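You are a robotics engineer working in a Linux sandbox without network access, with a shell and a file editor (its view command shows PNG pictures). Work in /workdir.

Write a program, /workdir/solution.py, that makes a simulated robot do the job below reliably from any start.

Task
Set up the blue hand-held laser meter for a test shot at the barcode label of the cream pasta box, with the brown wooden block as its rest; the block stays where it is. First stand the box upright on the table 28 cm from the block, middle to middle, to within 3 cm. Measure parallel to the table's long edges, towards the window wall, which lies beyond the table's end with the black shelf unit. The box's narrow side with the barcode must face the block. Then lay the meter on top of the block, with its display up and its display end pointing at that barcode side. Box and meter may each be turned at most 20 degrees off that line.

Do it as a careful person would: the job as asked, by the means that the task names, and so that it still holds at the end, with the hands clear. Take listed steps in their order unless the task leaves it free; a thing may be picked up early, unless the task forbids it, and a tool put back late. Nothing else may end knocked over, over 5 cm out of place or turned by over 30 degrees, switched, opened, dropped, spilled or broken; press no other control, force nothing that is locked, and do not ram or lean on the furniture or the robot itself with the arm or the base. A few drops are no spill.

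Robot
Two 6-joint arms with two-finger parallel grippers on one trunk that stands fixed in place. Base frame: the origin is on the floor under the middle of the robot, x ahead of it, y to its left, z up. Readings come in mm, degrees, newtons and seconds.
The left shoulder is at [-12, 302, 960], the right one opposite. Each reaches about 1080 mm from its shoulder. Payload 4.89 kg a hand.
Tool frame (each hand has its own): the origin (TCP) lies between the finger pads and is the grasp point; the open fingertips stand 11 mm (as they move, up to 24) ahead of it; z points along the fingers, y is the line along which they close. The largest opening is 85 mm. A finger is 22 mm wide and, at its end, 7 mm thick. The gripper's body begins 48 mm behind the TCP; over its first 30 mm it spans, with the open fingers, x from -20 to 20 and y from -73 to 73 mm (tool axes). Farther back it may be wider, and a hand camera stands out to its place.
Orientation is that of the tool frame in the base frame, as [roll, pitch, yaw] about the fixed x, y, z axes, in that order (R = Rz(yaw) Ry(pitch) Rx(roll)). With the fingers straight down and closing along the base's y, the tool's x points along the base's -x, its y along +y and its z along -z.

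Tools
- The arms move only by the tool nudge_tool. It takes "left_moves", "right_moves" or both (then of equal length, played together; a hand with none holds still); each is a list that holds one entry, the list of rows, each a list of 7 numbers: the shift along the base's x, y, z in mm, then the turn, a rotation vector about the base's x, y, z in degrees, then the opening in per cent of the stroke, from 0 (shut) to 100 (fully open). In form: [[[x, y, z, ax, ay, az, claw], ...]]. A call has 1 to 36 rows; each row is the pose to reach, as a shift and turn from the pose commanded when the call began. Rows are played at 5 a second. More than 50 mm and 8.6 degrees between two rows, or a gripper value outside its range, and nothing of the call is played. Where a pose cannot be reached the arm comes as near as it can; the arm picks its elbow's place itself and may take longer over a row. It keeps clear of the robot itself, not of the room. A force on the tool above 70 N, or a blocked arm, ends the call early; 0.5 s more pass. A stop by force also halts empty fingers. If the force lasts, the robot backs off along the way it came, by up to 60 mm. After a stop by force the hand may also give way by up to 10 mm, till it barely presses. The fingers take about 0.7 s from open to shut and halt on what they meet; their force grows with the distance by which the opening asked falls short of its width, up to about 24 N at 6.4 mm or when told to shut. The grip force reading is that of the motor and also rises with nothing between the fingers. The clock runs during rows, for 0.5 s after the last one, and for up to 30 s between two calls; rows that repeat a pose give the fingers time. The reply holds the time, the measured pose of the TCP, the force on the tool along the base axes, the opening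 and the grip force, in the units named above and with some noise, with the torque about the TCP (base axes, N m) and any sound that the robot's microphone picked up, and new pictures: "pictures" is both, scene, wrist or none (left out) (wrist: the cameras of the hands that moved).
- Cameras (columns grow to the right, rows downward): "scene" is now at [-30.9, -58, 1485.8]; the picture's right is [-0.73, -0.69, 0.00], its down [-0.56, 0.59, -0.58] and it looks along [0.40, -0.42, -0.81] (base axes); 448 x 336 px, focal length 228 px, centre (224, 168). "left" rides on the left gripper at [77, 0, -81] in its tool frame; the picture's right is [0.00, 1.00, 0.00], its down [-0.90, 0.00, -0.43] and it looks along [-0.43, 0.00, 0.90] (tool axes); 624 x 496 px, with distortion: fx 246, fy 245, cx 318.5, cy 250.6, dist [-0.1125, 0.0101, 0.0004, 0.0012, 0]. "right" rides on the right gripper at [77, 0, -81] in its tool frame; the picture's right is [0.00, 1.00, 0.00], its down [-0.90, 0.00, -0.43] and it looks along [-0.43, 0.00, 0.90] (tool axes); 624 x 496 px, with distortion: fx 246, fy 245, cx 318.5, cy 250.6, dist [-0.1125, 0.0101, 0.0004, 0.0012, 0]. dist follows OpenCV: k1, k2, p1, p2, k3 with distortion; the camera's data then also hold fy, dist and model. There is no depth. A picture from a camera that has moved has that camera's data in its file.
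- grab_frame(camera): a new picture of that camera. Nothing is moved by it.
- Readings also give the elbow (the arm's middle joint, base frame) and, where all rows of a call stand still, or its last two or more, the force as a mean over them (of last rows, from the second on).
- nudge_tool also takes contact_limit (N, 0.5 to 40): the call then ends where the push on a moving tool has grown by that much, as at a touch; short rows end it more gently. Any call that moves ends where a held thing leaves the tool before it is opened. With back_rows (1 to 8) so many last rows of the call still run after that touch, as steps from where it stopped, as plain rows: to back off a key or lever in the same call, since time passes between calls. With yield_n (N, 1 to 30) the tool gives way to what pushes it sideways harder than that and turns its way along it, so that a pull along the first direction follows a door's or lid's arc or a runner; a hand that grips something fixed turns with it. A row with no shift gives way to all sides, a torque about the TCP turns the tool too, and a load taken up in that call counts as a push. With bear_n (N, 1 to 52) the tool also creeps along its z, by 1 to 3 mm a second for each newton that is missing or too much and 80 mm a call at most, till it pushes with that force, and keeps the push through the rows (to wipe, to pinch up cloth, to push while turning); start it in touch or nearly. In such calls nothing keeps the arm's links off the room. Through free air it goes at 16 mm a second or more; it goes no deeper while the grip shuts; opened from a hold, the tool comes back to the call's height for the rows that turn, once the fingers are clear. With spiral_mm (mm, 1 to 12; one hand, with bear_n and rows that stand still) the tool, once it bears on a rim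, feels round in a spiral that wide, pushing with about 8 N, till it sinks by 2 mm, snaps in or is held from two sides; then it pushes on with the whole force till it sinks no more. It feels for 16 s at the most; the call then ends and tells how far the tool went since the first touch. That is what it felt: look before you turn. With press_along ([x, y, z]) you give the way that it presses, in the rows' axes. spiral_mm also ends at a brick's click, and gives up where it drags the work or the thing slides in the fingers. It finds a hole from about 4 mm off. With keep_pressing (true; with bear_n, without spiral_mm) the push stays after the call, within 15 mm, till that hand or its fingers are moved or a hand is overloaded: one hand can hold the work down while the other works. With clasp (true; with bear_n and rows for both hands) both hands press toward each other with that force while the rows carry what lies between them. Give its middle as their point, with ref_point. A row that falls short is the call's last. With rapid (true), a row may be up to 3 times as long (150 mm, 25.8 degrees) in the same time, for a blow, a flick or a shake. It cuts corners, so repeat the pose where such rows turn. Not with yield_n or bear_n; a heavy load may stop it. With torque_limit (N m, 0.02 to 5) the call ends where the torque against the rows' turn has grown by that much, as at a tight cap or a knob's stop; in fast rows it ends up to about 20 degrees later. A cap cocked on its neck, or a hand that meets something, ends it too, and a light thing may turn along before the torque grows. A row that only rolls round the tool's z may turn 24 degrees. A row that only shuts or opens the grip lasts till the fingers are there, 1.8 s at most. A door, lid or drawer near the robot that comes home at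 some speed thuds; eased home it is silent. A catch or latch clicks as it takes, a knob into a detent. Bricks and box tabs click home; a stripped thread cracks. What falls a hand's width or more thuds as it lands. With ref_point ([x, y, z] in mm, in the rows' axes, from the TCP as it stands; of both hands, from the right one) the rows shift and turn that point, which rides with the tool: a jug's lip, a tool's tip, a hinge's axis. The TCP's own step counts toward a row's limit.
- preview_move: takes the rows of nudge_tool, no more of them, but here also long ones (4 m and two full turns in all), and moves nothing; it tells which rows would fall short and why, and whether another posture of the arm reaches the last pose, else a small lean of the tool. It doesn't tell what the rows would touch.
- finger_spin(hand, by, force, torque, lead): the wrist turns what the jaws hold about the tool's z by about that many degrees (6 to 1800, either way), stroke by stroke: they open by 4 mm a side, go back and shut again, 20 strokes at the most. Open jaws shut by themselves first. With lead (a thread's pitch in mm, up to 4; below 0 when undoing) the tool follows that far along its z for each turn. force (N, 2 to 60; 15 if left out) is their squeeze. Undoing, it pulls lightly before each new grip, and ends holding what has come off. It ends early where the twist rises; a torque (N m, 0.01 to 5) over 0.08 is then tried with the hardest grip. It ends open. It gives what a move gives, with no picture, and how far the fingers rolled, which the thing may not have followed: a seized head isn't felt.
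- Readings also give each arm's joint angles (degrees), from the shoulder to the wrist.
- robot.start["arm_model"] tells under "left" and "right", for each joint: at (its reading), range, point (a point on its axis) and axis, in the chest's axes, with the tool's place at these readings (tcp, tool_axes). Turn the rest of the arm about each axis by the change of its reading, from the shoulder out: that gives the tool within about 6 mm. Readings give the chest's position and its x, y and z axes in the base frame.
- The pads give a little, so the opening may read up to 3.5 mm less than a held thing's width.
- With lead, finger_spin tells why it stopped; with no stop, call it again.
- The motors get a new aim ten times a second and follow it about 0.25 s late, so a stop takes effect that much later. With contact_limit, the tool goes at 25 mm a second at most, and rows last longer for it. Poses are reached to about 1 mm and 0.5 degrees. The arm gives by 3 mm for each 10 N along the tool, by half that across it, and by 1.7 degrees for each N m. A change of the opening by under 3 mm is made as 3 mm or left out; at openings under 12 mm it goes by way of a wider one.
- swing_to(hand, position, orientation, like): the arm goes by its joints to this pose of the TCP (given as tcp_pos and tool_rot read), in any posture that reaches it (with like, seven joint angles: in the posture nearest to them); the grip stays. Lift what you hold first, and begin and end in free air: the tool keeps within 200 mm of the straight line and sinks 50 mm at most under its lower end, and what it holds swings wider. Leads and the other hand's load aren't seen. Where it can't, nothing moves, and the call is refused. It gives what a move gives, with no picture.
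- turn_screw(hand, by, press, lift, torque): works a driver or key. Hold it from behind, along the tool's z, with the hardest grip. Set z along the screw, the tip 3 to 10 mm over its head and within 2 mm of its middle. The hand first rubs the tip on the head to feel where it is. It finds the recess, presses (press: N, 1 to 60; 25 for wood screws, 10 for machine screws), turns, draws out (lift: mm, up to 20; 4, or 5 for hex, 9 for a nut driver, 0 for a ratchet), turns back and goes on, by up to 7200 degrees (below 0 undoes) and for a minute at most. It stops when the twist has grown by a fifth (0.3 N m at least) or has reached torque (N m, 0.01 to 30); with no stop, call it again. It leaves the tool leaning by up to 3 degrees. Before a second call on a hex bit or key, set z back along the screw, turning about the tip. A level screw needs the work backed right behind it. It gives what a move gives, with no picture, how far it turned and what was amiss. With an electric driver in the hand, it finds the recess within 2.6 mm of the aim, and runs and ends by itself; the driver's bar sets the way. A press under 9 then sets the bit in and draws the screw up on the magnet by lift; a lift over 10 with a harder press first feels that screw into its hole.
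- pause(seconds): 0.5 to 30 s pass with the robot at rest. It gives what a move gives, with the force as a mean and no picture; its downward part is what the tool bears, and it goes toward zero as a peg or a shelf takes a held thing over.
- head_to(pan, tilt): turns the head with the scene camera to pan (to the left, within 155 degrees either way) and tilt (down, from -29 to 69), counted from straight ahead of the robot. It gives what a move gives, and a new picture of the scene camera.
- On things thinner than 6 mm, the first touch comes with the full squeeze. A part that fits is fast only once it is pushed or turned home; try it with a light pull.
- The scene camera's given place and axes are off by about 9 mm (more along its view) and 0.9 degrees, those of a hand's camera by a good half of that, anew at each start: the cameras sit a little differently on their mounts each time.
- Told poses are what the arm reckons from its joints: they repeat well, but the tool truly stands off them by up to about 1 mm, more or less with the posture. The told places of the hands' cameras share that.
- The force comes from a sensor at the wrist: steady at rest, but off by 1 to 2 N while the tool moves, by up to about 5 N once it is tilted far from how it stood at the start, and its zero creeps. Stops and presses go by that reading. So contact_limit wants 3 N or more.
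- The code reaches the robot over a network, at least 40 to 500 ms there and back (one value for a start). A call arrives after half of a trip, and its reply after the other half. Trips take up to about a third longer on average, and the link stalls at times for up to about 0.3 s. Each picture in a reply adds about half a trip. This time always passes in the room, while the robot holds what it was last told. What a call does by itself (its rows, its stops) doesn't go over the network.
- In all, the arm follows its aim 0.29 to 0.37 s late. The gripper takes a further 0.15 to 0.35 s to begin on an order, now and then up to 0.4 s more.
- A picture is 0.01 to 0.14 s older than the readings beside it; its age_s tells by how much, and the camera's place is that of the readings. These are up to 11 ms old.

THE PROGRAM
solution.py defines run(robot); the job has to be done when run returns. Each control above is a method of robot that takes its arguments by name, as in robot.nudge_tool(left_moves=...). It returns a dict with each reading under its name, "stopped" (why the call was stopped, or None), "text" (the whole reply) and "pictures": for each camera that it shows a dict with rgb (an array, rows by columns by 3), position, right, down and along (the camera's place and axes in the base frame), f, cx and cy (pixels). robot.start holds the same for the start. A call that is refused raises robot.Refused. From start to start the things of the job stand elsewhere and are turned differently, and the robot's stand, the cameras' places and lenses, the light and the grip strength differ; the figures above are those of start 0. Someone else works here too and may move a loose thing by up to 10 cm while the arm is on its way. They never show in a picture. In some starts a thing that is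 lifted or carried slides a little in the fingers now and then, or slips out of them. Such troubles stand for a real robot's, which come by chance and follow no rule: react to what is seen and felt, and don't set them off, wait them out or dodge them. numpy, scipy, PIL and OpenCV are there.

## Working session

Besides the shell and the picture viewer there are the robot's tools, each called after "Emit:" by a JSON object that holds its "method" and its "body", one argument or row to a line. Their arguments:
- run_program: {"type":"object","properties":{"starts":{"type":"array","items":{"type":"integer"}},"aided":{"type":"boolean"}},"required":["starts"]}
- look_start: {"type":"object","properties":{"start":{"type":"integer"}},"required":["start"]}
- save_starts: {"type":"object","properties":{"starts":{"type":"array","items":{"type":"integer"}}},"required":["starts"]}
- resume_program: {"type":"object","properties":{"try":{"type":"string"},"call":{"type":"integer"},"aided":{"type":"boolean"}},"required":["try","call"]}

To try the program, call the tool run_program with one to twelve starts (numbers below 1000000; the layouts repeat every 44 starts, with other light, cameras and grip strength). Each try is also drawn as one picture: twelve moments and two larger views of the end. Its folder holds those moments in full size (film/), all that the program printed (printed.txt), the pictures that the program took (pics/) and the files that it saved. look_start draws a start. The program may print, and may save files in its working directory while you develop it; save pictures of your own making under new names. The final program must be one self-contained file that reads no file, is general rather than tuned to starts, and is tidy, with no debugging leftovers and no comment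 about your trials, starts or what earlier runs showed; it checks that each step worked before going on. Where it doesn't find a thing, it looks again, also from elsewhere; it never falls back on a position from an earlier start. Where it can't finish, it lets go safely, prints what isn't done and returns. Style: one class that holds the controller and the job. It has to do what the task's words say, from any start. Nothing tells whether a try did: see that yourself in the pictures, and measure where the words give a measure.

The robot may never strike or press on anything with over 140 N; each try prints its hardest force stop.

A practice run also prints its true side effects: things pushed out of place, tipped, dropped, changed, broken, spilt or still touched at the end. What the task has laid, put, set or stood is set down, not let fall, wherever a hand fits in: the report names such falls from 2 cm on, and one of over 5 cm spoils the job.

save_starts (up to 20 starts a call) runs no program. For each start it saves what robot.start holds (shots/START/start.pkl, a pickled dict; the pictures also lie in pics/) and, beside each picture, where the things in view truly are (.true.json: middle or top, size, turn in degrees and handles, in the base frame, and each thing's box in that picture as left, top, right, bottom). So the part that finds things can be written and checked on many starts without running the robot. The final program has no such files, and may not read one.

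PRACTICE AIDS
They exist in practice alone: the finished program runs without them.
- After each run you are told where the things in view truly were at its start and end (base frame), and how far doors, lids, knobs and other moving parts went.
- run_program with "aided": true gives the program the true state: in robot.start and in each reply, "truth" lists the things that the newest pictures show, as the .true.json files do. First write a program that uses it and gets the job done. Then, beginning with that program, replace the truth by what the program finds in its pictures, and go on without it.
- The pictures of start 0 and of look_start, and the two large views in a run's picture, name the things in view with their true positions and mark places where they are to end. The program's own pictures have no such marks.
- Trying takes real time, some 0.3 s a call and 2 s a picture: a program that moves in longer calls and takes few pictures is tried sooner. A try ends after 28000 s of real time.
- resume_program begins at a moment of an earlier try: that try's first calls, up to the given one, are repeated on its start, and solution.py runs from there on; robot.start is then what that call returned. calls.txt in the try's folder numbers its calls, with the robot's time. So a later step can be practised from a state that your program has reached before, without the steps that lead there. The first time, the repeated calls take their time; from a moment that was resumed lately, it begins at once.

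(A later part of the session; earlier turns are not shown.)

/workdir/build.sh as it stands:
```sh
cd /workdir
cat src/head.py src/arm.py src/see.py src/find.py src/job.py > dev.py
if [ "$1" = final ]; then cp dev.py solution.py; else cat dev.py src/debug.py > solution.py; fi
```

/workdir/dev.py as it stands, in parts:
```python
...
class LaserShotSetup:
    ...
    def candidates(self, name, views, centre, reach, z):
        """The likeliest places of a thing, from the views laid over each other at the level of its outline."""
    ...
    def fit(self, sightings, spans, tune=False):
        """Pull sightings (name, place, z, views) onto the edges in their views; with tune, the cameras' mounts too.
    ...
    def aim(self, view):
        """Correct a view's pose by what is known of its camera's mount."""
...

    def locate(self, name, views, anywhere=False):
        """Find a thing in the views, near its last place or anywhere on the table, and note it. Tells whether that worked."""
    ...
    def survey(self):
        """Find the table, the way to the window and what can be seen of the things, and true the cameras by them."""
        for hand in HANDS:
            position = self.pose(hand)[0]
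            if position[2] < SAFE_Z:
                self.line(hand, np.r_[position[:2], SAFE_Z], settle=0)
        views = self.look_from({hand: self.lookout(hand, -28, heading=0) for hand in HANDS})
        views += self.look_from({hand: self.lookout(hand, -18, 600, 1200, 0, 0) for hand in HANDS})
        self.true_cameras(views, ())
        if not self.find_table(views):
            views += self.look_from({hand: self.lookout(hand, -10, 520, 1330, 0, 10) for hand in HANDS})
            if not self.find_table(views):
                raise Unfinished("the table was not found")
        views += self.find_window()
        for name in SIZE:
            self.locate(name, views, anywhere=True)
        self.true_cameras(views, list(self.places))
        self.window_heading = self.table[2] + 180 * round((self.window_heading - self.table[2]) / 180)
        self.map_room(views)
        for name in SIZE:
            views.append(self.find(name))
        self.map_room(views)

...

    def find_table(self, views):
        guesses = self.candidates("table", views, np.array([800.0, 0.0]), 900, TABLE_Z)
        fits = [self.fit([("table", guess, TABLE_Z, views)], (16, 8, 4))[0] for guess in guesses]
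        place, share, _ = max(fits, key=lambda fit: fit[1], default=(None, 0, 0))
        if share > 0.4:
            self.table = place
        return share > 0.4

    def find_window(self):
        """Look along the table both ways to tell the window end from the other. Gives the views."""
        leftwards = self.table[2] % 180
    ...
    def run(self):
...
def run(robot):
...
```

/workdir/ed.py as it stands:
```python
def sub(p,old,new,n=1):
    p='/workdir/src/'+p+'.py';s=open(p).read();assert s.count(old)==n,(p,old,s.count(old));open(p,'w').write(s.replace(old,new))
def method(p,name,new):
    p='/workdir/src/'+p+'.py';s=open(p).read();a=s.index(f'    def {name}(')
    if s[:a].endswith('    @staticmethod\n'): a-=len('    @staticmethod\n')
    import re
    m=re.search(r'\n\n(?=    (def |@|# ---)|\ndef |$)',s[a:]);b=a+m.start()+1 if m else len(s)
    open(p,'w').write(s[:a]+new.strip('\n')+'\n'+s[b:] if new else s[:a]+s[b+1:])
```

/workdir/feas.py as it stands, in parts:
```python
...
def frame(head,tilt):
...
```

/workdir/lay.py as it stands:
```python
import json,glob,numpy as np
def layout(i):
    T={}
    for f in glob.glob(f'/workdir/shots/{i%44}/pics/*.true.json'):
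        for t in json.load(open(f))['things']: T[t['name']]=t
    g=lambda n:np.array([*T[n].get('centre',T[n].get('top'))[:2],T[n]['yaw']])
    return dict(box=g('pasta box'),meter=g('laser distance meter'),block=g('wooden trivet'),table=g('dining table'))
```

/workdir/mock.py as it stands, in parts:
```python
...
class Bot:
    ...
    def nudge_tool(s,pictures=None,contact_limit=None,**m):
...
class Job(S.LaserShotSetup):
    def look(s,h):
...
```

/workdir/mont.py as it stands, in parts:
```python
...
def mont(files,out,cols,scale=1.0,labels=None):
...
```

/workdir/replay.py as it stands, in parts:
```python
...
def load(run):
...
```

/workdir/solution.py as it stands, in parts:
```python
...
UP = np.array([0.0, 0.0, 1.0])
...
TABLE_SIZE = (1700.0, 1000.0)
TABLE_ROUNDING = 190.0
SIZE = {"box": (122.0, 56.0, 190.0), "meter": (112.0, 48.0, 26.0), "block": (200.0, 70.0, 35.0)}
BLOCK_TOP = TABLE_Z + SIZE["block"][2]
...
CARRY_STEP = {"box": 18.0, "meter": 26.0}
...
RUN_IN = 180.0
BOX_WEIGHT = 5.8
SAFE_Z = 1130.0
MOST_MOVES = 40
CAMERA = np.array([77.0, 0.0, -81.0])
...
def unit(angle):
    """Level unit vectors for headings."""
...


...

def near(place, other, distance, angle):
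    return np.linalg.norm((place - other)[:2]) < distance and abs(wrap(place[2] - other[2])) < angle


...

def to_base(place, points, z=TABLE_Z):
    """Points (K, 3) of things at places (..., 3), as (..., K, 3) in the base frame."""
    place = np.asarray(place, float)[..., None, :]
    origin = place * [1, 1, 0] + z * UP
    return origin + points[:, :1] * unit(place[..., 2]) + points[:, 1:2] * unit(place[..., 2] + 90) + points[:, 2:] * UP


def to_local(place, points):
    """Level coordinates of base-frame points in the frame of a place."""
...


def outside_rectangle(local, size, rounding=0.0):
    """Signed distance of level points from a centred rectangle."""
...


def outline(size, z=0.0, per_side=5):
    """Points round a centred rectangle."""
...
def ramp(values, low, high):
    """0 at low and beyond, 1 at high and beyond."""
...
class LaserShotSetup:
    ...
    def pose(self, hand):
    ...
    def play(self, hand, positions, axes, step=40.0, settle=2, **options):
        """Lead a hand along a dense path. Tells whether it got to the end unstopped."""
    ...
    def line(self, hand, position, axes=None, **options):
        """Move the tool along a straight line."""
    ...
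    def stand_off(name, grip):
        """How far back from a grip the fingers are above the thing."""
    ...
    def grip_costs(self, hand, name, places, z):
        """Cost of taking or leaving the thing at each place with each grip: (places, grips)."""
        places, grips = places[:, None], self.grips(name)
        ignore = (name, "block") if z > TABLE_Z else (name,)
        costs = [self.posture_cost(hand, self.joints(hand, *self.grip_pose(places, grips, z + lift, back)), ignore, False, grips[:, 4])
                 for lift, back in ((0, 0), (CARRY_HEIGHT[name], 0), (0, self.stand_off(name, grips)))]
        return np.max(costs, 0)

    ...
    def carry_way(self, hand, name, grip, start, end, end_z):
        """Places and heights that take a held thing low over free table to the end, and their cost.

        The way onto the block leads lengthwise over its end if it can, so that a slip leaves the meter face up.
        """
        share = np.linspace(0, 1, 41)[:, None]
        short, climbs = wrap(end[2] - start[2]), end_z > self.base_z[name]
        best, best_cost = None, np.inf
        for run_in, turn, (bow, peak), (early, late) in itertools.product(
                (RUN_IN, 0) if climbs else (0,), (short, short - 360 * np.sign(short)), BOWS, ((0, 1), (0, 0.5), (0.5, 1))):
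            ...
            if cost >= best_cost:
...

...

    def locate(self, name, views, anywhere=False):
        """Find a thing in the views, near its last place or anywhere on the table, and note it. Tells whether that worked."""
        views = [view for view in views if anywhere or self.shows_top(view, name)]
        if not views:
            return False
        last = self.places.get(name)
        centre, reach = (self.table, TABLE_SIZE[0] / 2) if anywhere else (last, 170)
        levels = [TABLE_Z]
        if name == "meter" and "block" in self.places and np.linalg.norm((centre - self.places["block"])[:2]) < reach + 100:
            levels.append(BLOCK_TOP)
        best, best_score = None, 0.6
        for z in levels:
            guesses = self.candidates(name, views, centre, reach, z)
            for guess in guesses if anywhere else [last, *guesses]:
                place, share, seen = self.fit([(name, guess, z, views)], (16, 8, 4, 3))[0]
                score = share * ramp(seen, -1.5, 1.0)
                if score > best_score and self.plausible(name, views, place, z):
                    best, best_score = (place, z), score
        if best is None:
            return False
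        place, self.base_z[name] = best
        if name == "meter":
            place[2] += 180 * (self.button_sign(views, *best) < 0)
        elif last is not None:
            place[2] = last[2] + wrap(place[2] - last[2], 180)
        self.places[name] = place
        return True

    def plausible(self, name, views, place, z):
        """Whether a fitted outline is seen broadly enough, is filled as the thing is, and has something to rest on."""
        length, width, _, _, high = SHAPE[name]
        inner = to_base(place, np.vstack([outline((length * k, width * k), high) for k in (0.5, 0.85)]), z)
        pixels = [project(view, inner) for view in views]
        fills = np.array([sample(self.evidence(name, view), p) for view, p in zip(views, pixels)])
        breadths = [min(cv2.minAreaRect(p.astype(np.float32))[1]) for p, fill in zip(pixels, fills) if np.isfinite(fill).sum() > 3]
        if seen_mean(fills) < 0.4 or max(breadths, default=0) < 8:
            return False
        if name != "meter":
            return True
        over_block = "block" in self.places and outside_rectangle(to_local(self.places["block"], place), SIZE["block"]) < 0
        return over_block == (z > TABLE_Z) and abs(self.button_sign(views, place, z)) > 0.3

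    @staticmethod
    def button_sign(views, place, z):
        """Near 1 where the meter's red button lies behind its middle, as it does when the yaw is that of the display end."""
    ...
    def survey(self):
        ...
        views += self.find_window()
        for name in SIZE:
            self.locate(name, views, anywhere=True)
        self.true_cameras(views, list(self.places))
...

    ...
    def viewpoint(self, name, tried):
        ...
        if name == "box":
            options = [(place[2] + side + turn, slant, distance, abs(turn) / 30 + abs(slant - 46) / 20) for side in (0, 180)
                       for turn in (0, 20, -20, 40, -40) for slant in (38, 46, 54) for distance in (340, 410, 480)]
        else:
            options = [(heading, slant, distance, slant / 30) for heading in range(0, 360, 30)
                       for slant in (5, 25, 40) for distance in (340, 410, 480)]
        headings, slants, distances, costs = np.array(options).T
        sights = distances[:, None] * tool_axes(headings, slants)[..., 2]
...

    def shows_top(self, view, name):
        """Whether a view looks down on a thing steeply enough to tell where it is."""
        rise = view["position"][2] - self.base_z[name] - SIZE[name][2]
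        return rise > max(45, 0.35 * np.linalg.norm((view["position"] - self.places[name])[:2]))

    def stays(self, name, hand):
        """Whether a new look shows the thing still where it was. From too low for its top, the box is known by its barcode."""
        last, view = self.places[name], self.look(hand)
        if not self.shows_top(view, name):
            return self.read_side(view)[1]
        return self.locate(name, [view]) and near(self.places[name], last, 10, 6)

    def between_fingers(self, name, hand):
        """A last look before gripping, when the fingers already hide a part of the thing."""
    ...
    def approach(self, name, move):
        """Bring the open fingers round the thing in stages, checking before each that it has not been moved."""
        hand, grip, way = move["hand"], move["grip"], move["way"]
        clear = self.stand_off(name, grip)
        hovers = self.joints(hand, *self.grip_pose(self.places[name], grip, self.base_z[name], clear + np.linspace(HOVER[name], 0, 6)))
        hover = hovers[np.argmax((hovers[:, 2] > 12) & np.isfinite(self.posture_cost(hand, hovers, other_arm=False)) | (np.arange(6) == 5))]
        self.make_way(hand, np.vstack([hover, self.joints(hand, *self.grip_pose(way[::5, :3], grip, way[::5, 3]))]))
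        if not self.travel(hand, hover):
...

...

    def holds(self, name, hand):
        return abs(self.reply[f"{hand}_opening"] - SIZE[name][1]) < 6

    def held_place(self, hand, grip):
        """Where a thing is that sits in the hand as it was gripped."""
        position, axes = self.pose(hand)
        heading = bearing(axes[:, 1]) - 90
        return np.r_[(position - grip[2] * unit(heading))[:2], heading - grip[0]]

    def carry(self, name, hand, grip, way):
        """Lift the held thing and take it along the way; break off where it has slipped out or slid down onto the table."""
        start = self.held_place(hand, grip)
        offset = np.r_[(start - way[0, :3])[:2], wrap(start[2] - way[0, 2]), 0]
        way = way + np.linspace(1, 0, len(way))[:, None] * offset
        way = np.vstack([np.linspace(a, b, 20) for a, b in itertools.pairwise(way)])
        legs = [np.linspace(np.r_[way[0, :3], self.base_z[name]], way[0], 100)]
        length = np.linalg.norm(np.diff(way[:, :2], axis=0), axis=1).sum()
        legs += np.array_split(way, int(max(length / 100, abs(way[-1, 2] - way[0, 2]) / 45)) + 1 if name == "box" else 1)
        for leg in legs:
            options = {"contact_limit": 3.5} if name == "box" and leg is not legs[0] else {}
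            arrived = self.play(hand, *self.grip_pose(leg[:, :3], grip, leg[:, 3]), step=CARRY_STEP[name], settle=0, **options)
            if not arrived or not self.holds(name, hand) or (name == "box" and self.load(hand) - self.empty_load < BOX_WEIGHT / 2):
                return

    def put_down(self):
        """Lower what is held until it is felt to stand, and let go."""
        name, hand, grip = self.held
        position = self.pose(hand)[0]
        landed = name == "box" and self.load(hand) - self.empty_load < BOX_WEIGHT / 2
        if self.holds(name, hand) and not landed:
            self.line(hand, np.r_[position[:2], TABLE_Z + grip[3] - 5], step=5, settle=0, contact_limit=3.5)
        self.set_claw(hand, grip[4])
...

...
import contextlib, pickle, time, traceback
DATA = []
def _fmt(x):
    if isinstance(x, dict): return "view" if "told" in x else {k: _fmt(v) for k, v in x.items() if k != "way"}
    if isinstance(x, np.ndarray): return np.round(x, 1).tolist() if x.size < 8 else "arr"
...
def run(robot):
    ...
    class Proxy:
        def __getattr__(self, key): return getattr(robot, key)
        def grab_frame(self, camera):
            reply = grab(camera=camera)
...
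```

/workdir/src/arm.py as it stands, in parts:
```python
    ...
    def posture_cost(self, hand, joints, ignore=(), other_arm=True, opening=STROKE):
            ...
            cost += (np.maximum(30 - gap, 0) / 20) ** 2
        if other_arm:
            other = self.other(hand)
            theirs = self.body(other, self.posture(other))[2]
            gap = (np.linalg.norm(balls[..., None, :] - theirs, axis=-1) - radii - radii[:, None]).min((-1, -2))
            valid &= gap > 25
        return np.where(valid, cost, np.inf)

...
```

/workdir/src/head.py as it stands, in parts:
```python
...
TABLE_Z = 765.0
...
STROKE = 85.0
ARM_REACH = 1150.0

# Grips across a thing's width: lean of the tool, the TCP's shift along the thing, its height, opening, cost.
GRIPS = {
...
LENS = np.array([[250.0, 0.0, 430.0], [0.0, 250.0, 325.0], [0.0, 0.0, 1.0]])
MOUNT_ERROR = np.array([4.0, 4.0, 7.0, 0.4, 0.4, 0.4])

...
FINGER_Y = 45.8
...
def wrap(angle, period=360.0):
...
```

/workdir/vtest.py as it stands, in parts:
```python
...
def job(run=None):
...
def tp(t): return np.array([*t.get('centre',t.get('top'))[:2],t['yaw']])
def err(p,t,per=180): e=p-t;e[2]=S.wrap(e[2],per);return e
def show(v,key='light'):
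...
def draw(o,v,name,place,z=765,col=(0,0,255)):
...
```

View /workdir/v/p.png

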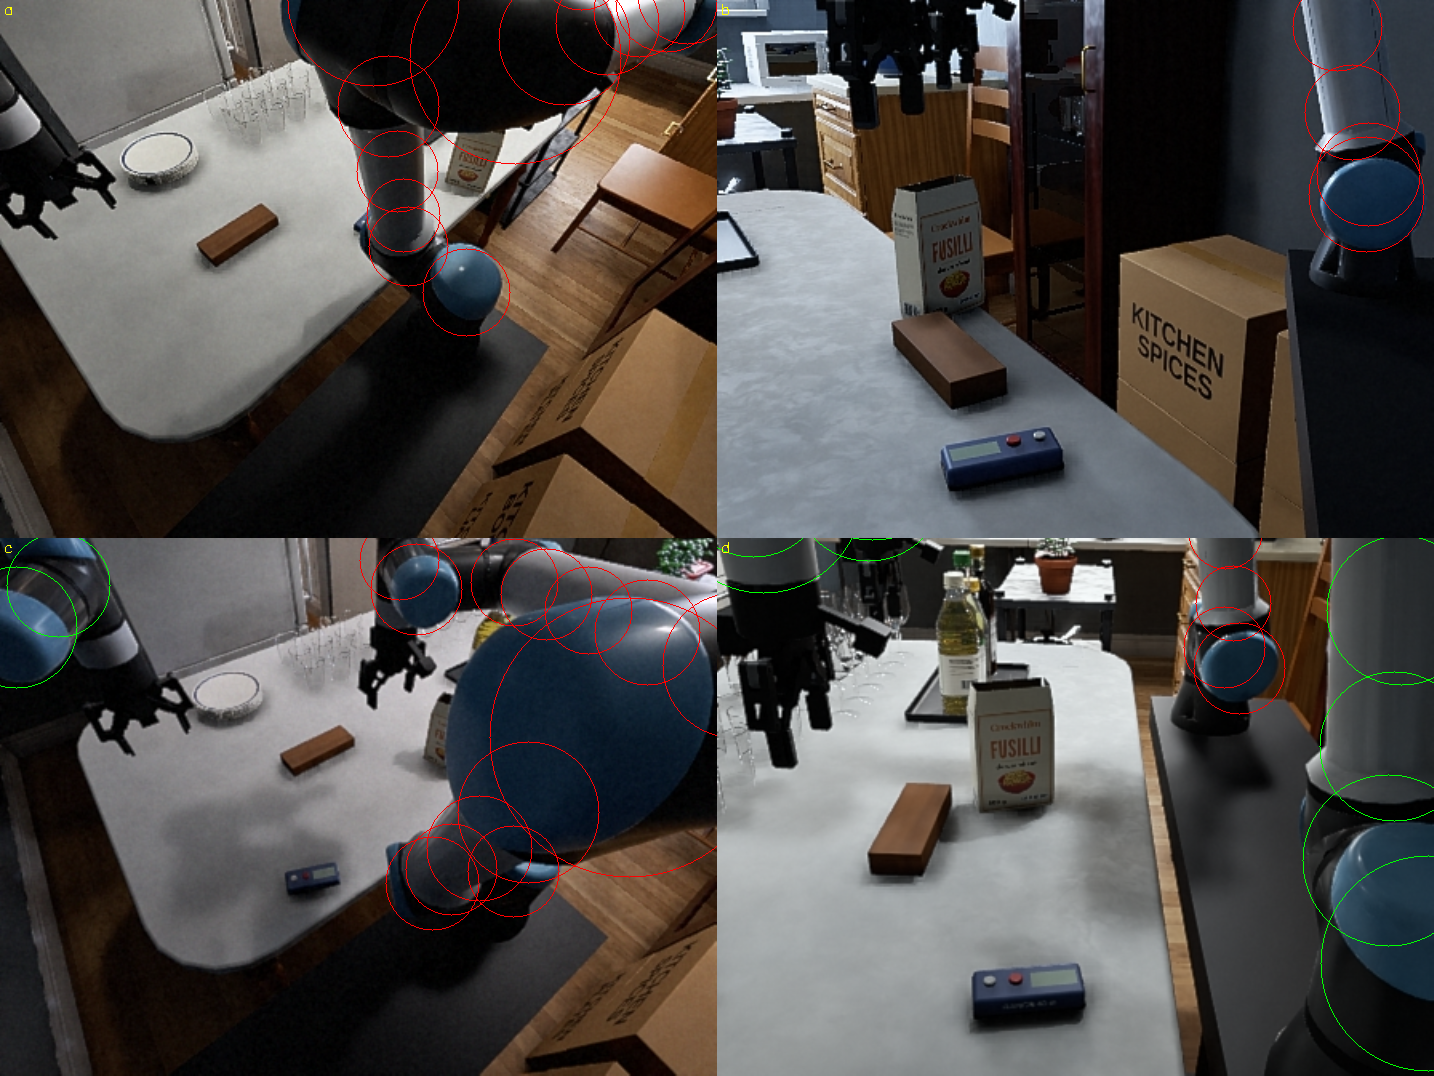

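```bash
cd /workdir && python3 - <<'E'
from ed import *
sub('arm','''        if other_arm:
            other = self.other(hand)
''','''        other = self.other(hand)
        gap = (np.linalg.norm(balls - self.arms[other]["base"], axis=-1) - radii).min(-1)
        cost += (np.maximum(SHOULDER_SWEEP + 70 - gap, 0) / 35) ** 2
        if other_arm:
''')
sub('head','ARM_REACH = 1150.0\n','ARM_REACH = 1150.0\nSHOULDER_SWEEP = 210.0\n')
method('job','true_cameras','''
    def true_cameras(self, views):
        """Work out how the cameras sit on their mounts, from the fingers and all that is known on the table.

        Gives the share of the table's outline that is then confirmed.
        """
        grips = [view["grip"] for view in views]
        sightings = [("finger", np.array([0, side * FINGER_Y, 0]), 0.0, grips) for side in (1, -1)]
        sightings += [(name, place, self.base_z[name], views) for name, place in self.places.items()]
        if self.table is not None:
            sightings.append(("table", self.table, TABLE_Z, views))
        fits = self.fit(sightings, (16, 8, 4) if self.table is None else (8, 4, 3), tune=True)
        self.places = {name: fit[0] for name, fit in zip(self.places, fits[2:])}
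        if self.table is not None:
            self.table = fits[-1][0]
        for view in views:
            self.aim(view)
        return fits[-1][1]
''')
method('job','find_table','''
    def find_table(self, views):
        self.true_cameras(views)
        guesses = self.candidates("table", views, np.array([800.0, 0.0]), 900, TABLE_Z)
        fits = [self.fit([("table", guess, TABLE_Z, views)], (16, 8, 4))[0] for guess in guesses]
        self.table = max(fits, key=lambda fit: fit[1], default=[None])[0]
        if fits and self.true_cameras(views) < 0.4:
            self.table = None
        return self.table is not None
''')
sub('job','''        self.true_cameras(views, ())
''','')
sub('job','self.true_cameras(views, list(self.places))','self.true_cameras(views)')
E
sh build.sh
cat > t16.py <<'E'
from replay import *
import multiprocessing as mp
def f(run):
    r,D=load(run);data=D['data'];j=job(r)
    n=next(i for i,d in enumerate(data) if d['table'] is not None)+2
    vs=[view(j,d) for d in data[:n]];T={}
    for d in data[::-1]: T.update(d['T'])
    j.true_cameras(vs[:4]);m0=[j.mount[h][2].round() for h in S.HANDS]
    fits=sorted(j.fit([('table',g,765.,vs[:4])],(16,8,4))[0][1] for g in j.candidates('table',vs[:4],np.array([800.,0]),900,765.))
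    ok=j.find_table(vs[:4]);sh=j.true_cameras(vs[:4]);m1=[j.mount[h][2].round() for h in S.HANDS]
    for v in vs: j.aim(v)
    got=[j.locate(k,vs,True) for k in S.SIZE];j.true_cameras(vs)
    return f"{r} {np.round(fits[-2:],2).tolist()} {ok} {sh:.2f} {np.array([m0,m1,[j.mount[h][2].round() for h in S.HANDS]]).astype(int).T.tolist()} "+' '.join(f"{k}{np.linalg.norm(err(j.places[k],tp(T[k]))[:2]):.1f}" if k in j.places else 'NO'+k for k in S.SIZE)+f" yaw{S.wrap(j.table[2],45):.1f}"
if __name__=='__main__':
    rs=[p.split('/')[-1] for pat in sys.argv[1:] for p in sorted(glob.glob(f'/workdir/runs/{pat}*'))]
    print('\n'.join(mp.Pool(2).map(f,rs,1)))
E
OMP_NUM_THREADS=1 python3 t16.py 014 015
```

```text
multiprocessing.pool.RemoteTraceback: 
"""
Traceback (most recent call last):
  File "/workdir/t16.py", line 12, in f
    got=[j.locate(k,vs,True) for k in S.SIZE];j.true_cameras(vs)
         ~~~~~~~~^^^^^^^^^^^
  File "/workdir/dev.py", line 676, in locate
    guesses = self.candidates(name, views, centre, reach, z)
  File "/workdir/dev.py", line 566, in candidates
    grid = level_grid(centre, reach + length / 2, step)
  File "/workdir/dev.py", line 163, in level_grid
    return np.stack([*np.meshgrid(centre[0] + axis, centre[1] + axis), np.full((len(axis),) * 2, TABLE_Z)], -1)
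                                  ~~~~~~^^^
TypeError: 'NoneType' object is not subscriptable
"""

The above exception was the direct cause of the following exception:

Traceback (most recent call last):
  File "/workdir/t16.py", line 16, in <module>
    print('\n'.join(mp.Pool(2).map(f,rs,1)))
                    ~~~~~~~~~~~~~~^^^^^^^^
TypeError: 'NoneType' object is not subscriptable
```

```bash
cd /workdir && sed -i 's/    for v in vs: j.aim(v)$/    if not ok: return f"{r} FAIL {fits} {m0} {m1}"\n    for v in vs: j.aim(v)/' t16.py && OMP_NUM_THREADS=1 python3 t16.py 014 015
```

```text
014_start0 [0.15, 0.65] True 0.79 [[3, 2, 4], [-5, -5, -6]] NObox meter1.0 block1.7 yaw0.0
014_start11 [0.29, 0.58] True 0.74 [[12, 11, 11], [6, 6, 6]] box2.8 meter1.3 block4.3 yaw-0.1
014_start13 [0.29, 0.63] True 0.80 [[2, 2, 2], [-2, -2, -2]] box0.6 meter0.3 block0.2 yaw0.1
014_start33 [0.26, 0.51] True 0.72 [[12, 12, 12], [13, 13, 13]] box2.1 meter1.3 block3.4 yaw-0.1
015_start1 FAIL [0.1110828446585508, 0.13311589962348855, 0.23004170247095052, 0.23616360814321505] [np.float64(5.0), np.float64(15.0)] [np.float64(5.0), np.float64(28.0)]
015_start10 [0.17, 0.8] True 0.83 [[4, 3, 5], [0, 0, 0]] box0.7 meter1.9 block1.9 yaw-0.1
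015_start12 [0.42, 0.64] True 0.75 [[-5, -5, -6], [6, 6, 5]] box2.1 meter1.6 block4.2 yaw0.0
015_start14 [0.38, 0.71] True 0.84 [[9, 8, 8], [3, 3, 3]] box2.2 meter0.7 block2.7 yaw-0.2
015_start2 [0.35, 0.66] True 0.74 [[8, 8, 8], [12, 12, 11]] box1.9 meter0.6 block2.5 yaw-0.2
015_start3 [0.49, 0.77] True 0.82 [[8, 7, 7], [3, 3, 2]] box0.8 meter2.1 block2.3 yaw-0.1
015_start4 [0.28, 0.53] True 0.70 [[-3, -4, -4], [-4, -5, -5]] box1.8 meter2.4 block2.4 yaw0.1
015_start5 [0.35, 0.63] True 0.81 [[14, 13, 13], [1, 1, 1]] box1.7 meter2.3 block3.7 yaw-0.0
015_start6 [0.3, 0.53] True 0.75 [[13, 13, 13], [0, 0, 0]] box2.9 meter0.9 block3.4 yaw-0.2
015_start7 [0.15, 0.74] True 0.85 [[7, 7, 8], [11, 11, 11]] box2.7 meter1.4 block2.1 yaw-0.3
015_start8 [0.35, 0.65] True 0.77 [[-1, -2, -2], [3, 3, 2]] box1.2 meter0.7 block1.6 yaw-0.0
015_start9 [0.43, 0.68] True 0.79 [[3, 2, 2], [1, 1, 1]] box2.5 meter3.0 block3.1 yaw-0.1
```

```bash
cd /workdir && cat > t17.py <<'E'
from replay import *
from mont import mont
r,D=load('015_start1');data=D['data'];ims=[]
for spans in ((16,8,4),(16,16,8,8,4),(32,16,8,4),(24,16,12,8,4)):
    j=job(r);vs=[view(j,d) for d in data[:4]];g=[v['grip'] for v in vs]
    f=j.fit([('finger',np.array([0,s*S.FINGER_Y,0]),0.,g) for s in(1,-1)],spans,True)
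    print(spans,{h:m.round(1) for h,m in j.mount.items()},[round(x[1],2) for x in f])
    if len(ims)<4:
      for k in (0,1):
        o=show(g[k],'finger')
        for s in(1,-1): draw(o,g[k],'finger',np.array([0,s*S.FINGER_Y,0]),0.)
        ims.append(o[250:560,200:660])
mont(ims,'v/p.png',2,1.3,list('abcd'))
E
python3 t17.py
```

```text
(16, 8, 4) {'left': array([ 0.9, -1. ,  4.9,  0.4, -0. , -0.2]), 'right': array([-0.9,  4. , 15. , -0. ,  0.1,  0.2])} [0.46, 0.52]
(16, 16, 8, 8, 4) {'left': array([ 0.9, -1. ,  4.9,  0.4, -0. , -0.2]), 'right': array([-1.4, -1.8, 28. ,  0.4,  0.1, -0. ])} [0.63, 0.64]
(32, 16, 8, 4) {'left': array([ 0.9, -1. ,  4.9,  0.4, -0. , -0.2]), 'right': array([-0.9, -0.7, 26.8,  0.3,  0.1,  0.2])} [0.51, 0.61]
(24, 16, 12, 8, 4) {'left': array([ 0.9, -1. ,  4.9,  0.4, -0. , -0.2]), 'right': array([-1.5, -1.8, 28.2,  0.5,  0.1,  0. ])} [0.64, 0.63]
```

View /workdir/v/p.png

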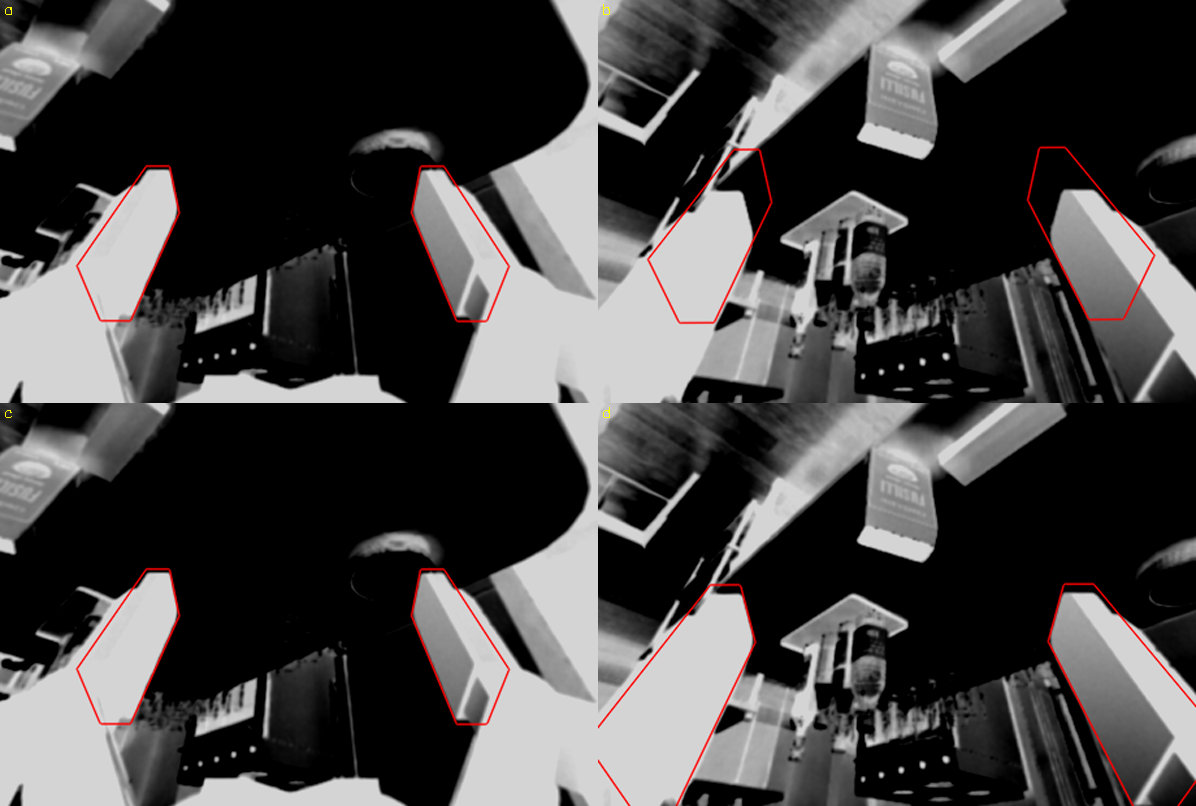

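```bash
cd /workdir && sed -i 's/MOUNT_ERROR = np.array(\[4.0, 4.0, 7.0,/MOUNT_ERROR = np.array([4.0, 4.0, 10.0,/' src/head.py && sh build.sh && cat > t17.py <<'E'
from replay import *
import multiprocessing as mp
SP=((24,16,12,8,4),(24,24,16,16,8,8,4),(32,32,24,16,12,8,4),(16,16,16,16,8,8,4))
def f(run):
    r,D=load(run);data=D['data'];j=job(r);vs=[view(j,d) for d in data[:4]];g=[v['grip'] for v in vs]
    true=data[-1]['mount'];told=[v['told'] for v in g];rng=np.random.default_rng(len(run)+int(run.split('start')[1]));out=[]
    for t in range(4):
        want={h:np.r_[rng.normal(0,6,2),rng.choice([-1,1])*rng.uniform(18,34)] for h in S.HANDS}
        for v,(p,a) in zip(g,told): v['told']=(p+a@(true[v['hand']][:3]-want[v['hand']]),a)
        row=[]
        for sp in SP:
            j.mount={h:np.zeros(6) for h in S.HANDS}
            j.fit([('finger',np.array([0,s*S.FINGER_Y,0]),0.,g) for s in(1,-1)],sp,True)
            row.append([np.linalg.norm(j.mount[h][:3]-want[h]) for h in S.HANDS])
        out+=list(np.c_[np.array(row).T,[want[h][2] for h in S.HANDS]])
    return out
rs=[p.split('/')[-1] for pat in ('014','015') for p in sorted(glob.glob(f'/workdir/runs/{pat}*'))]
o=np.vstack(mp.Pool(2).map(f,rs,1));print(len(o),(o[:,:4]>4).sum(0));print(o[(o[:,1:3]>4).any(1)].round())
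E
OMP_NUM_THREADS=1 python3 t17.py
```

```text
128 [20 11  4 24]
[[ 20.  20.  19.  31. -26.]
 [ 38.  48.   1.  51.  23.]
 [ 24.  15.   2.  32. -29.]
 [ 22.  22.  22.  22. -26.]
 [ 20.  20.   4.  21. -19.]
 [ 23.  10.   1.  23. -29.]
 [ 41.  39.   1.  39. -22.]
 [ 22.   9.  22.  21. -30.]
 [ 55.  55.   2.  55.  28.]
 [ 20.   4.   8.   4. -24.]
 [ 31.  31.   2.  31. -28.]]
```

```bash
cd /workdir && sed -i 's/^SP=.*/SP=((40,32,32,24,16,12,8,4),(32,32,32,24,24,16,16,8,4),(32,32,24,16,12,8,4),(44,40,32,24,16,16,8,4))/; s/np.r_\[rng.normal(0,6,2),rng.choice(\[-1,1\])\*rng.uniform(18,34)\]/np.r_[rng.normal(0,5,2),rng.uniform(-32,32)]/; s/range(4):/range(8):/; s/o\[:,1:3\]/o[:,:4]/' t17.py && OMP_NUM_THREADS=1 python3 t17.py
```

```text
256 [3 4 4 3]
[[  1.   5.   5.   1. -18.]
 [  2.   2.   2.  24. -18.]
 [ 22.  22.  22.   2. -27.]
 [  4.   7.   4.   8. -21.]
 [  4.   7.   4.   4. -31.]]
```

```bash
cd /workdir && python3 - <<'E'
from ed import *
sub('job','(16, 8, 4) if self.table is None','(40, 32, 32, 24, 16, 12, 8, 4) if self.table is None')
sub('head','''def to_base(place, points, z=TABLE_Z):
    """Points (K, 3) of things at places (..., 3), as (..., K, 3) in the base frame."""
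    place = np.asarray(place, float)[..., None, :]
    origin = place * [1, 1, 0] + z * UP
    return origin + points[:, :1] * unit(place[..., 2]) + points[:, 1:2] * unit(place[..., 2] + 90) + points[:, 2:] * UP
''','''def slope_at(z):
    """With its middle resting between the table and the block's top, the meter leans on the block: how steeply."""
    return np.degrees(np.arcsin((z - TABLE_Z) / (SIZE["meter"][0] / 2))) if TABLE_Z < z < BLOCK_TOP else 0.0


def to_base(place, points, z=TABLE_Z):
    """Points (K, 3) of things that rest at places (..., 3) and height z, as (..., K, 3) in the base frame."""
    place = np.asarray(place, float)[..., None, :]
    cos, sin, _ = unit(slope_at(z))
    ahead, left = unit(place[..., 2]), unit(place[..., 2] + 90)
    return (place * [1, 1, 0] + z * UP + points[:, :1] * (cos * ahead + sin * UP) + points[:, 1:2] * left
            + points[:, 2:] * (cos * UP - sin * ahead))
''')
method('find','locate','''
    def locate(self, name, views, anywhere=False):
        """Find a thing in the views, near its last place or anywhere on the table, and note it. Tells if that worked."""
        views = [view for view in views if anywhere or self.shows_top(view, name)]
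        if not views:
            return False
        last = self.places.get(name)
        centre, reach = (self.table, TABLE_SIZE[0] / 2) if anywhere else (last, 170)
        levels = [TABLE_Z]
        if name == "meter" and "block" in self.places and distance(centre, self.places["block"]) < reach + 100:
            levels.append(BLOCK_TOP)
        fits = []
        for z in levels:
            guesses = self.candidates(name, views, centre, reach, z)
            fits += [self.settle(name, views, guess, z) for guess in (guesses if anywhere else [last, *guesses])]
        if len(levels) > 1:
            fits += [self.settle_leaning(views, place) for score, place, _ in fits if score > 0.25]
        fits = [fit for fit in fits if fit[0] > 0.6 and self.plausible(name, views, *fit[1:])]
        if fits:
            _, place, self.base_z[name] = max(fits, key=lambda fit: fit[0])
            if name != "meter" and last is not None:
                place[2] = last[2] + wrap(place[2] - last[2], 180)
            self.places[name] = place
        return bool(fits)

    def settle(self, name, views, guess, z, spans=(16, 8, 4, 3)):
        """Fit a thing that rests at height z. Gives a score, its place and that height."""
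        place, share, seen = self.fit([(name, guess, z, views)], spans)[0]
        if name == "meter" and not slope_at(z):
            place[2] += 180 * (self.button_sign(views, place, z) < 0)
        return share * ramp(seen, -1.5, 1.0), place, z

    def settle_leaning(self, views, place):
        """Fit the meter as leaning on the block with its display end, where it lies after a slip at the block's edge."""
        for spans in ((16, 8), (8, 4), (4, 3)):
            ahead = np.arange(0.0, 75.0)
            over = outside_rectangle(to_local(self.places["block"], place + ahead[:, None] * unit(place[2])), SIZE["block"]) < 0
            if not over.any():
                return 0.0, place, TABLE_Z
            heights = np.arange(TABLE_Z + 17, BLOCK_TOP - 2, 0.5)
            edge = heights + ahead[over][0] * np.tan(np.radians([slope_at(z) for z in heights]))
            score, place, z = self.settle("meter", views, place, heights[np.abs(edge - BLOCK_TOP).argmin()], spans)
        return score - 0.02, place, z
''')
sub('find','''        over_block = "block" in self.places and outside_rectangle(to_local(self.places["block"], place), SIZE["block"]) < 0
        return over_block == (z > TABLE_Z) and abs(self.button_sign(views, place, z)) > 0.3
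''','''        foot = to_base(place, np.vstack([np.zeros(3), outline(SIZE[name])]), z)
        gaps = outside_rectangle(to_local(self.places["block"], foot), SIZE["block"]) if "block" in self.places else np.ones(2)
        rests = gaps[0] < 0 if z == BLOCK_TOP else gaps.min() > -7 if z == TABLE_Z else gaps[0] > -4 and gaps.min() < 5
        return rests and self.button_sign(views, place, z) > 0.3
''')
sub('head','''def near(place, other, distance, angle):
    return np.linalg.norm((place - other)[:2]) < distance and abs(wrap(place[2] - other[2])) < angle
''','''def distance(place, other):
    """The level distance between places or points."""
    return np.linalg.norm(place[..., :2] - other[..., :2], axis=-1)


def near(place, other, shift, turn):
    return distance(place, other) < shift and abs(wrap(place[2] - other[2])) < turn
''')
sub('job','''            options = [(place[2] + side + turn, slant, distance, abs(turn) / 30 + abs(slant - 46) / 20) for side in (0, 180)
                       for turn in (0, 20, -20, 40, -40) for slant in (38, 46, 54) for distance in (340, 410, 480)]''','''            options = [(place[2] + side + turn, slant, length, abs(turn) / 30 + abs(slant - 46) / 20) for side in (0, 180)
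                       for turn in (0, 20, -20, 40, -40) for slant in (38, 46, 54) for length in (340, 410, 480)]''')
sub('job','''            options = [(heading, slant, distance, slant / 30) for heading in range(0, 360, 30)
                       for slant in (5, 25, 40) for distance in (340, 410, 480)]''','''            options = [(heading, slant, length, slant / 30) for heading in range(0, 360, 30)
                       for slant in (5, 25, 40) for length in (340, 410, 480)]''')
sub('job','distances','lengths',3)
sub('job','np.linalg.norm((view["position"] - self.places[name])[:2])','distance(view["position"], self.places[name])')
sub('job','''        for name in SIZE:
            self.locate(name, views, anywhere=True)''','''        for name in SIZE:
            self.locate(name, views, anywhere=True)''')
sub('head','SIZE = {"box": (122.0, 56.0, 190.0), "meter": (112.0, 48.0, 26.0), "block": (200.0, 70.0, 35.0)}','SIZE = {"box": (122.0, 56.0, 190.0), "block": (200.0, 70.0, 35.0), "meter": (112.0, 48.0, 26.0)}')
sub('arm','''    @staticmethod
    def grip_pose(''','''    @staticmethod
    def sloped(grip, z):
        """Grips as they are while the thing rests at height z: tipped with it where it leans."""
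        grip = grip.copy()
        slope = slope_at(z) * np.cos(np.radians(grip[..., 0]))
        grip[..., 1] += slope
        grip[..., 2] -= grip[..., 3] * np.sin(np.radians(slope))
        grip[..., 3] *= np.cos(np.radians(slope))
        return grip

    @staticmethod
    def grip_pose(''')
sub('arm','places, grips = places[:, None], self.grips(name)','places, grips = places[:, None], self.sloped(self.grips(name), z)')
sub('arm','short, climbs = wrap(end[2] - start[2]), end_z > self.base_z[name]','short, climbs = wrap(end[2] - start[2]), end_z > TABLE_Z == self.base_z[name]')
sub('job','''        hand, grip, way = move["hand"], move["grip"], move["way"]
        clear = self.stand_off(name, grip)
''','''        hand, way, grip = move["hand"], move["way"], self.sloped(move["grip"], self.base_z[name])
        clear = self.stand_off(name, grip)
''')
sub('job','*self.grip_pose(way[::5, :3], grip, way[::5, 3])','*self.grip_pose(way[::5, :3], move["grip"], way[::5, 3])')
sub('job','''        last, view = self.places[name], self.look(hand)
''','''        last, z, view = self.places[name], self.base_z[name], self.look(hand)
''')
sub('job','and near(self.places[name], last, 10, 6)\n\n','and near(self.places[name], last, 10, 6) and abs(self.base_z[name] - z) < 6\n\n')
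method('job','carry','''
    def carry(self, name, hand, grip, way):
        """Lift the held thing and take it along the way, breaking off where it slips out or slides onto the table."""
        start = self.held_place(hand, grip)
        offset = np.r_[(start - way[0, :3])[:2], wrap(start[2] - way[0, 2]), 0]
        way = way + np.linspace(1, 0, len(way))[:, None] * offset
        way = np.vstack([np.linspace(a, b, 20) for a, b in itertools.pairwise(way)])
        count, options = 1, {}
        if name == "box":
            count = int(max(distance(way[1:], way[:-1]).sum() / 100, abs(way[-1, 2] - way[0, 2]) / 45)) + 1
            options = {"contact_limit": TOUCH}
        going = self.line(hand, *self.grip_pose(way[0, :3], grip, way[0, 3]), step=CARRY_STEP[name], settle=0)
        for leg in np.array_split(way, count):
            if not going or not self.bears(name, hand):
                break
            going = self.play(hand, *self.grip_pose(leg[:, :3], grip, leg[:, 3]), step=CARRY_STEP[name], settle=0, **options)
''')
method('job','holds','''
    def holds(self, name, hand):
        return abs(self.reply[f"{hand}_opening"] - SIZE[name][1]) < 6

    def bears(self, name, hand):
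        """Whether the thing hangs in the hand. The meter is too light to be weighed."""
        return self.holds(name, hand) and (name != "box" or self.load(hand) - self.empty_load > BOX_WEIGHT / 2)
''')
sub('job','''        landed = name == "box" and self.load(hand) - self.empty_load < BOX_WEIGHT / 2
        if self.holds(name, hand) and not landed:
''','''        if self.bears(name, hand):
''')
sub('job','settle=0, contact_limit=3.5)','settle=0, contact_limit=TOUCH)')
sub('head','BOX_WEIGHT = 5.8\n','BOX_WEIGHT = 5.8\nTOUCH = 3.5\n')
sub('debug','''        def grab_frame(self, camera):''','''        def nudge_tool(self, **k):
            if DROPS and job.held and job.held[0] == "meter" and "contact_limit" not in k:
                h = job.held[1]; rows = np.array(k[h + "_moves"][0])
                past = distance(rows[:, :3] + job.pose(h)[0], job.places["block"]) < DROPS[0]
                past &= np.abs(to_local(job.places["block"], rows[:, :3] + job.pose(h)[0])[:, 1]) < 30
                if past.any() and len(rows) > 3 and job.base_z["meter"] == TABLE_Z:
                    rows[past.argmax():, 6] = 72; k[h + "_moves"] = [rows.tolist()]; print("DROP", DROPS.pop(0))
            return robot.nudge_tool(**k)
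        def grab_frame(self, camera):''')
sub('debug','DATA = []\n','DATA = []\nDROPS = []\n')
E
cat >> build.sh <<'E'
if [ "$1" = drop ]; then printf '\nDROPS += [float(x) for x in np.random.default_rng().uniform(120, 185, 2)]\n' >> solution.py; fi
E
sh build.sh drop; export OMP_NUM_THREADS=1; python3 mock.py 0 0 -; python3 t16.py 015 | cut -c1-110
```

```text
18 ok t116 g2 d1 cpu2 direct
ok 44 max t 150
015_start1 FAIL [0.09667682547809034, 0.15558125866670774, 0.22451794663659574, 0.22749513330432786] [np.float
015_start10 [0.17, 0.8] True 0.83 [[4, 3, 5], [0, 0, 0]] box0.7 block1.9 meter1.9 yaw-0.1
015_start12 [0.42, 0.64] True 0.75 [[-5, -5, -6], [6, 6, 5]] box2.1 block4.2 meter1.6 yaw0.0
015_start14 [0.37, 0.71] True 0.84 [[9, 8, 8], [3, 3, 3]] box2.2 block2.7 meter0.7 yaw-0.2
015_start2 [0.34, 0.65] True 0.74 [[8, 8, 8], [12, 12, 12]] box1.9 block2.4 meter0.6 yaw-0.1
015_start3 [0.49, 0.77] True 0.82 [[8, 7, 7], [3, 3, 2]] box0.8 block2.3 meter2.1 yaw-0.1
015_start4 [0.28, 0.52] True 0.70 [[-3, -4, -4], [-4, -5, -5]] box1.8 block2.4 meter2.4 yaw0.1
015_start5 [0.34, 0.62] True 0.81 [[14, 13, 13], [1, 1, 1]] box1.7 block3.8 meter2.3 yaw-0.0
015_start6 [0.31, 0.53] True 0.75 [[13, 13, 13], [0, 0, 0]] box2.9 block3.4 meter0.9 yaw-0.2
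015_start7 [0.16, 0.77] True 0.85 [[9, 7, 8], [11, 11, 11]] box2.7 block2.1 meter1.4 yaw-0.3
015_start8 [0.34, 0.65] True 0.77 [[-1, -2, -2], [3, 3, 2]] box1.2 block1.6 meter0.7 yaw-0.0
015_start9 [0.43, 0.68] True 0.79 [[3, 2, 2], [1, 1, 1]] box2.5 block3.1 meter3.0 yaw-0.1
```

Emit:
{"method": "run_program", "body": {
  "starts": [4,7,12,1,3],
  "aided": true
}}

```text
start 4: the program ran to its end; ended at 162 s after 84 calls; force stops 0; side effects: none; picture: runs/016_start4/film.png
truly, at the start (base frame, mm): pasta box middle [557.0, -137.0, 860.0], turned -115.0 degrees; dining table top [1075.0, -14.0, 765.0], turned 135.0 degrees; laser distance meter middle [701.0, 250.0, 778.0], turned 29.0 degrees; wooden trivet middle [570.0, 17.0, 782.0], turned 135.0 degrees; distance meter clear button middle [668.0, 232.0, 794.0], slid to -0.0 (shut 0.0, open 3.0); distance meter measure button middle [691.0, 244.0, 794.0], slid to -0.0 (shut 0.0, open 3.0)
truly, at the end (base frame, mm): pasta box middle [766.0, -180.0, 860.0], turned 135.0 degrees; dining table top [1075.0, -14.0, 765.0], turned 135.0 degrees; laser distance meter middle [568.0, 17.0, 813.0], turned -44.0 degrees; wooden trivet middle [570.0, 17.0, 782.0], turned 135.0 degrees
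truly, parts that move: distance meter clear button slides from 0 (shut) to 3 (open) mm: -0 at the start, -0 to -0 on the way, -0 at the end; distance meter measure button slides from 0 (shut) to 3 (open) mm: -0 at the start, -0 to -0 on the way, -0 at the end
['Done: the box stands in line with the block, and the meter lies on the block, aimed at the barcode.'] t 161.7 plans 4 pics 31

start 7: the program ran to its end; ended at 193 s after 96 calls; force stops 0; side effects: none; picture: runs/016_start7/film.png
truly, at the start (base frame, mm): pasta box middle [409.0, -663.0, 860.0], turned -160.0 degrees; dining table top [750.0, -720.0, 765.0], turned 90.0 degrees; laser distance meter middle [322.0, -178.0, 778.0], turned -114.0 degrees; wooden trivet middle [642.0, -398.0, 782.0], turned 90.0 degrees; distance meter clear button middle [337.0, -143.0, 794.0], slid to -0.0 (shut 0.0, open 3.0); distance meter measure button middle [327.0, -167.0, 794.0], slid to -0.0 (shut 0.0, open 3.0)
truly, at the end (base frame, mm): pasta box middle [638.0, -677.0, 860.0], turned 90.0 degrees; laser distance meter middle [640.0, -401.0, 813.0], turned -91.0 degrees; wooden trivet middle [642.0, -398.0, 782.0], turned 90.0 degrees
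truly, parts that move: distance meter clear button slides from 0 (shut) to 3 (open) mm: -0 at the start, -0 to -0 on the way, -0 at the end; distance meter measure button slides from 0 (shut) to 3 (open) mm: -0 at the start, -0 to -0 on the way, -0 at the end
['Done: the box stands in line with the block, and the meter lies on the block, aimed at the barcode.'] t 192.8 plans 5 pics 35

start 12: the program ran to its end; ended at 182 s after 81 calls; force stops 0; side effects: none; picture: runs/016_start12/film.png
truly, at the start (base frame, mm): pasta box middle [799.0, -358.0, 860.0], turned -115.0 degrees; dining table top [1075.0, -14.0, 765.0], turned 135.0 degrees; laser distance meter middle [397.0, 18.0, 778.0], turned -144.0 degrees; wooden trivet middle [513.0, 240.0, 782.0], turned 135.0 degrees; distance meter clear button middle [428.0, 40.0, 794.0], slid to -0.0 (shut 0.0, open 3.0); distance meter measure button middle [407.0, 25.0, 794.0], slid to -0.0 (shut 0.0, open 3.0); blue-rimmed plate middle [963.0, 467.0, 805.0], turned 133.0 degrees
truly, at the end (base frame, mm): pasta box middle [712.0, 41.0, 860.0], turned 134.0 degrees; dining table top [1075.0, -14.0, 765.0], turned 135.0 degrees; laser distance meter middle [509.0, 241.0, 813.0], turned -44.0 degrees; wooden trivet middle [513.0, 240.0, 782.0], turned 135.0 degrees; distance meter clear button middle [482.0, 268.0, 829.0], slid to -0.0 (shut 0.0, open 3.0); distance meter measure button middle [501.0, 249.0, 829.0], slid to -0.0 (shut 0.0, open 3.0)
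truly, parts that move: distance meter clear button slides from 0 (shut) to 3 (open) mm: -0 at the start, -0 to -0 on the way, -0 at the end; distance meter measure button slides from 0 (shut) to 3 (open) mm: -0 at the start, -0 to -0 on the way, -0 at the end
['Done: the box stands in line with the block, and the meter lies on the block, aimed at the barcode.'] t 181.7 plans 3 pics 27

start 1: the program ran to its end; ended at 181 s after 88 calls; force stops 0; side effects: none; picture: runs/016_start1/film.png
truly, at the start (base frame, mm): pasta box middle [660.0, -242.0, 860.0], turned -115.0 degrees; dining table top [1075.0, -14.0, 765.0], turned 135.0 degrees; laser distance meter middle [448.0, 117.0, 778.0], turned 32.0 degrees; wooden trivet middle [585.0, -70.0, 782.0], turned 135.0 degrees; distance meter measure button middle [438.0, 111.0, 794.0], slid to -0.0 (shut 0.0, open 3.0); distance meter clear button middle [416.0, 97.0, 794.0], slid to -0.0 (shut 0.0, open 3.0)
truly, at the end (base frame, mm): pasta box middle [781.0, -267.0, 860.0], turned 135.0 degrees; dining table top [1075.0, -14.0, 765.0], turned 135.0 degrees; laser distance meter middle [585.0, -68.0, 813.0], turned -45.0 degrees; wooden trivet middle [585.0, -70.0, 782.0], turned 135.0 degrees
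truly, parts that move: distance meter measure button slides from 0 (shut) to 3 (open) mm: -0 at the start, -0 to -0 on the way, -0 at the end; distance meter clear button slides from 0 (shut) to 3 (open) mm: -0 at the start, -0 to -0 on the way, -0 at the end
['Done: the box stands in line with the block, and the meter lies on the block, aimed at the barcode.'] t 180.8 plans 4 pics 33

start 3: the program ran to its end; ended at 179 s after 87 calls; force stops 0; side effects: none; picture: runs/016_start3/film.png
truly, at the start (base frame, mm): pasta box middle [904.0, -289.0, 860.0], turned -115.0 degrees; dining table top [1075.0, -14.0, 765.0], turned 135.0 degrees; laser distance meter middle [518.0, -62.0, 778.0], turned -103.0 degrees; wooden trivet middle [711.0, 199.0, 782.0], turned 135.0 degrees; distance meter clear button middle [526.0, -25.0, 794.0], slid to -0.0 (shut 0.0, open 3.0); distance meter measure button middle [520.0, -51.0, 794.0], slid to -0.0 (shut 0.0, open 3.0)
truly, at the end (base frame, mm): pasta box middle [909.0, 1.0, 860.0], turned 139.0 degrees; dining table top [1075.0, -14.0, 765.0], turned 135.0 degrees; laser distance meter middle [711.0, 198.0, 813.0], turned -46.0 degrees; wooden trivet middle [711.0, 199.0, 782.0], turned 135.0 degrees
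truly, parts that move: distance meter clear button slides from 0 (shut) to 3 (open) mm: -0 at the start, -0 to -0 on the way, -0 at the end; distance meter measure button slides from 0 (shut) to 3 (open) mm: -0 at the start, -0 to -0 on the way, -0 at the end
['Done: the box stands in line with the block, and the meter lies on the block, aimed at the barcode.'] t 178.7 plans 4 pics 32
```

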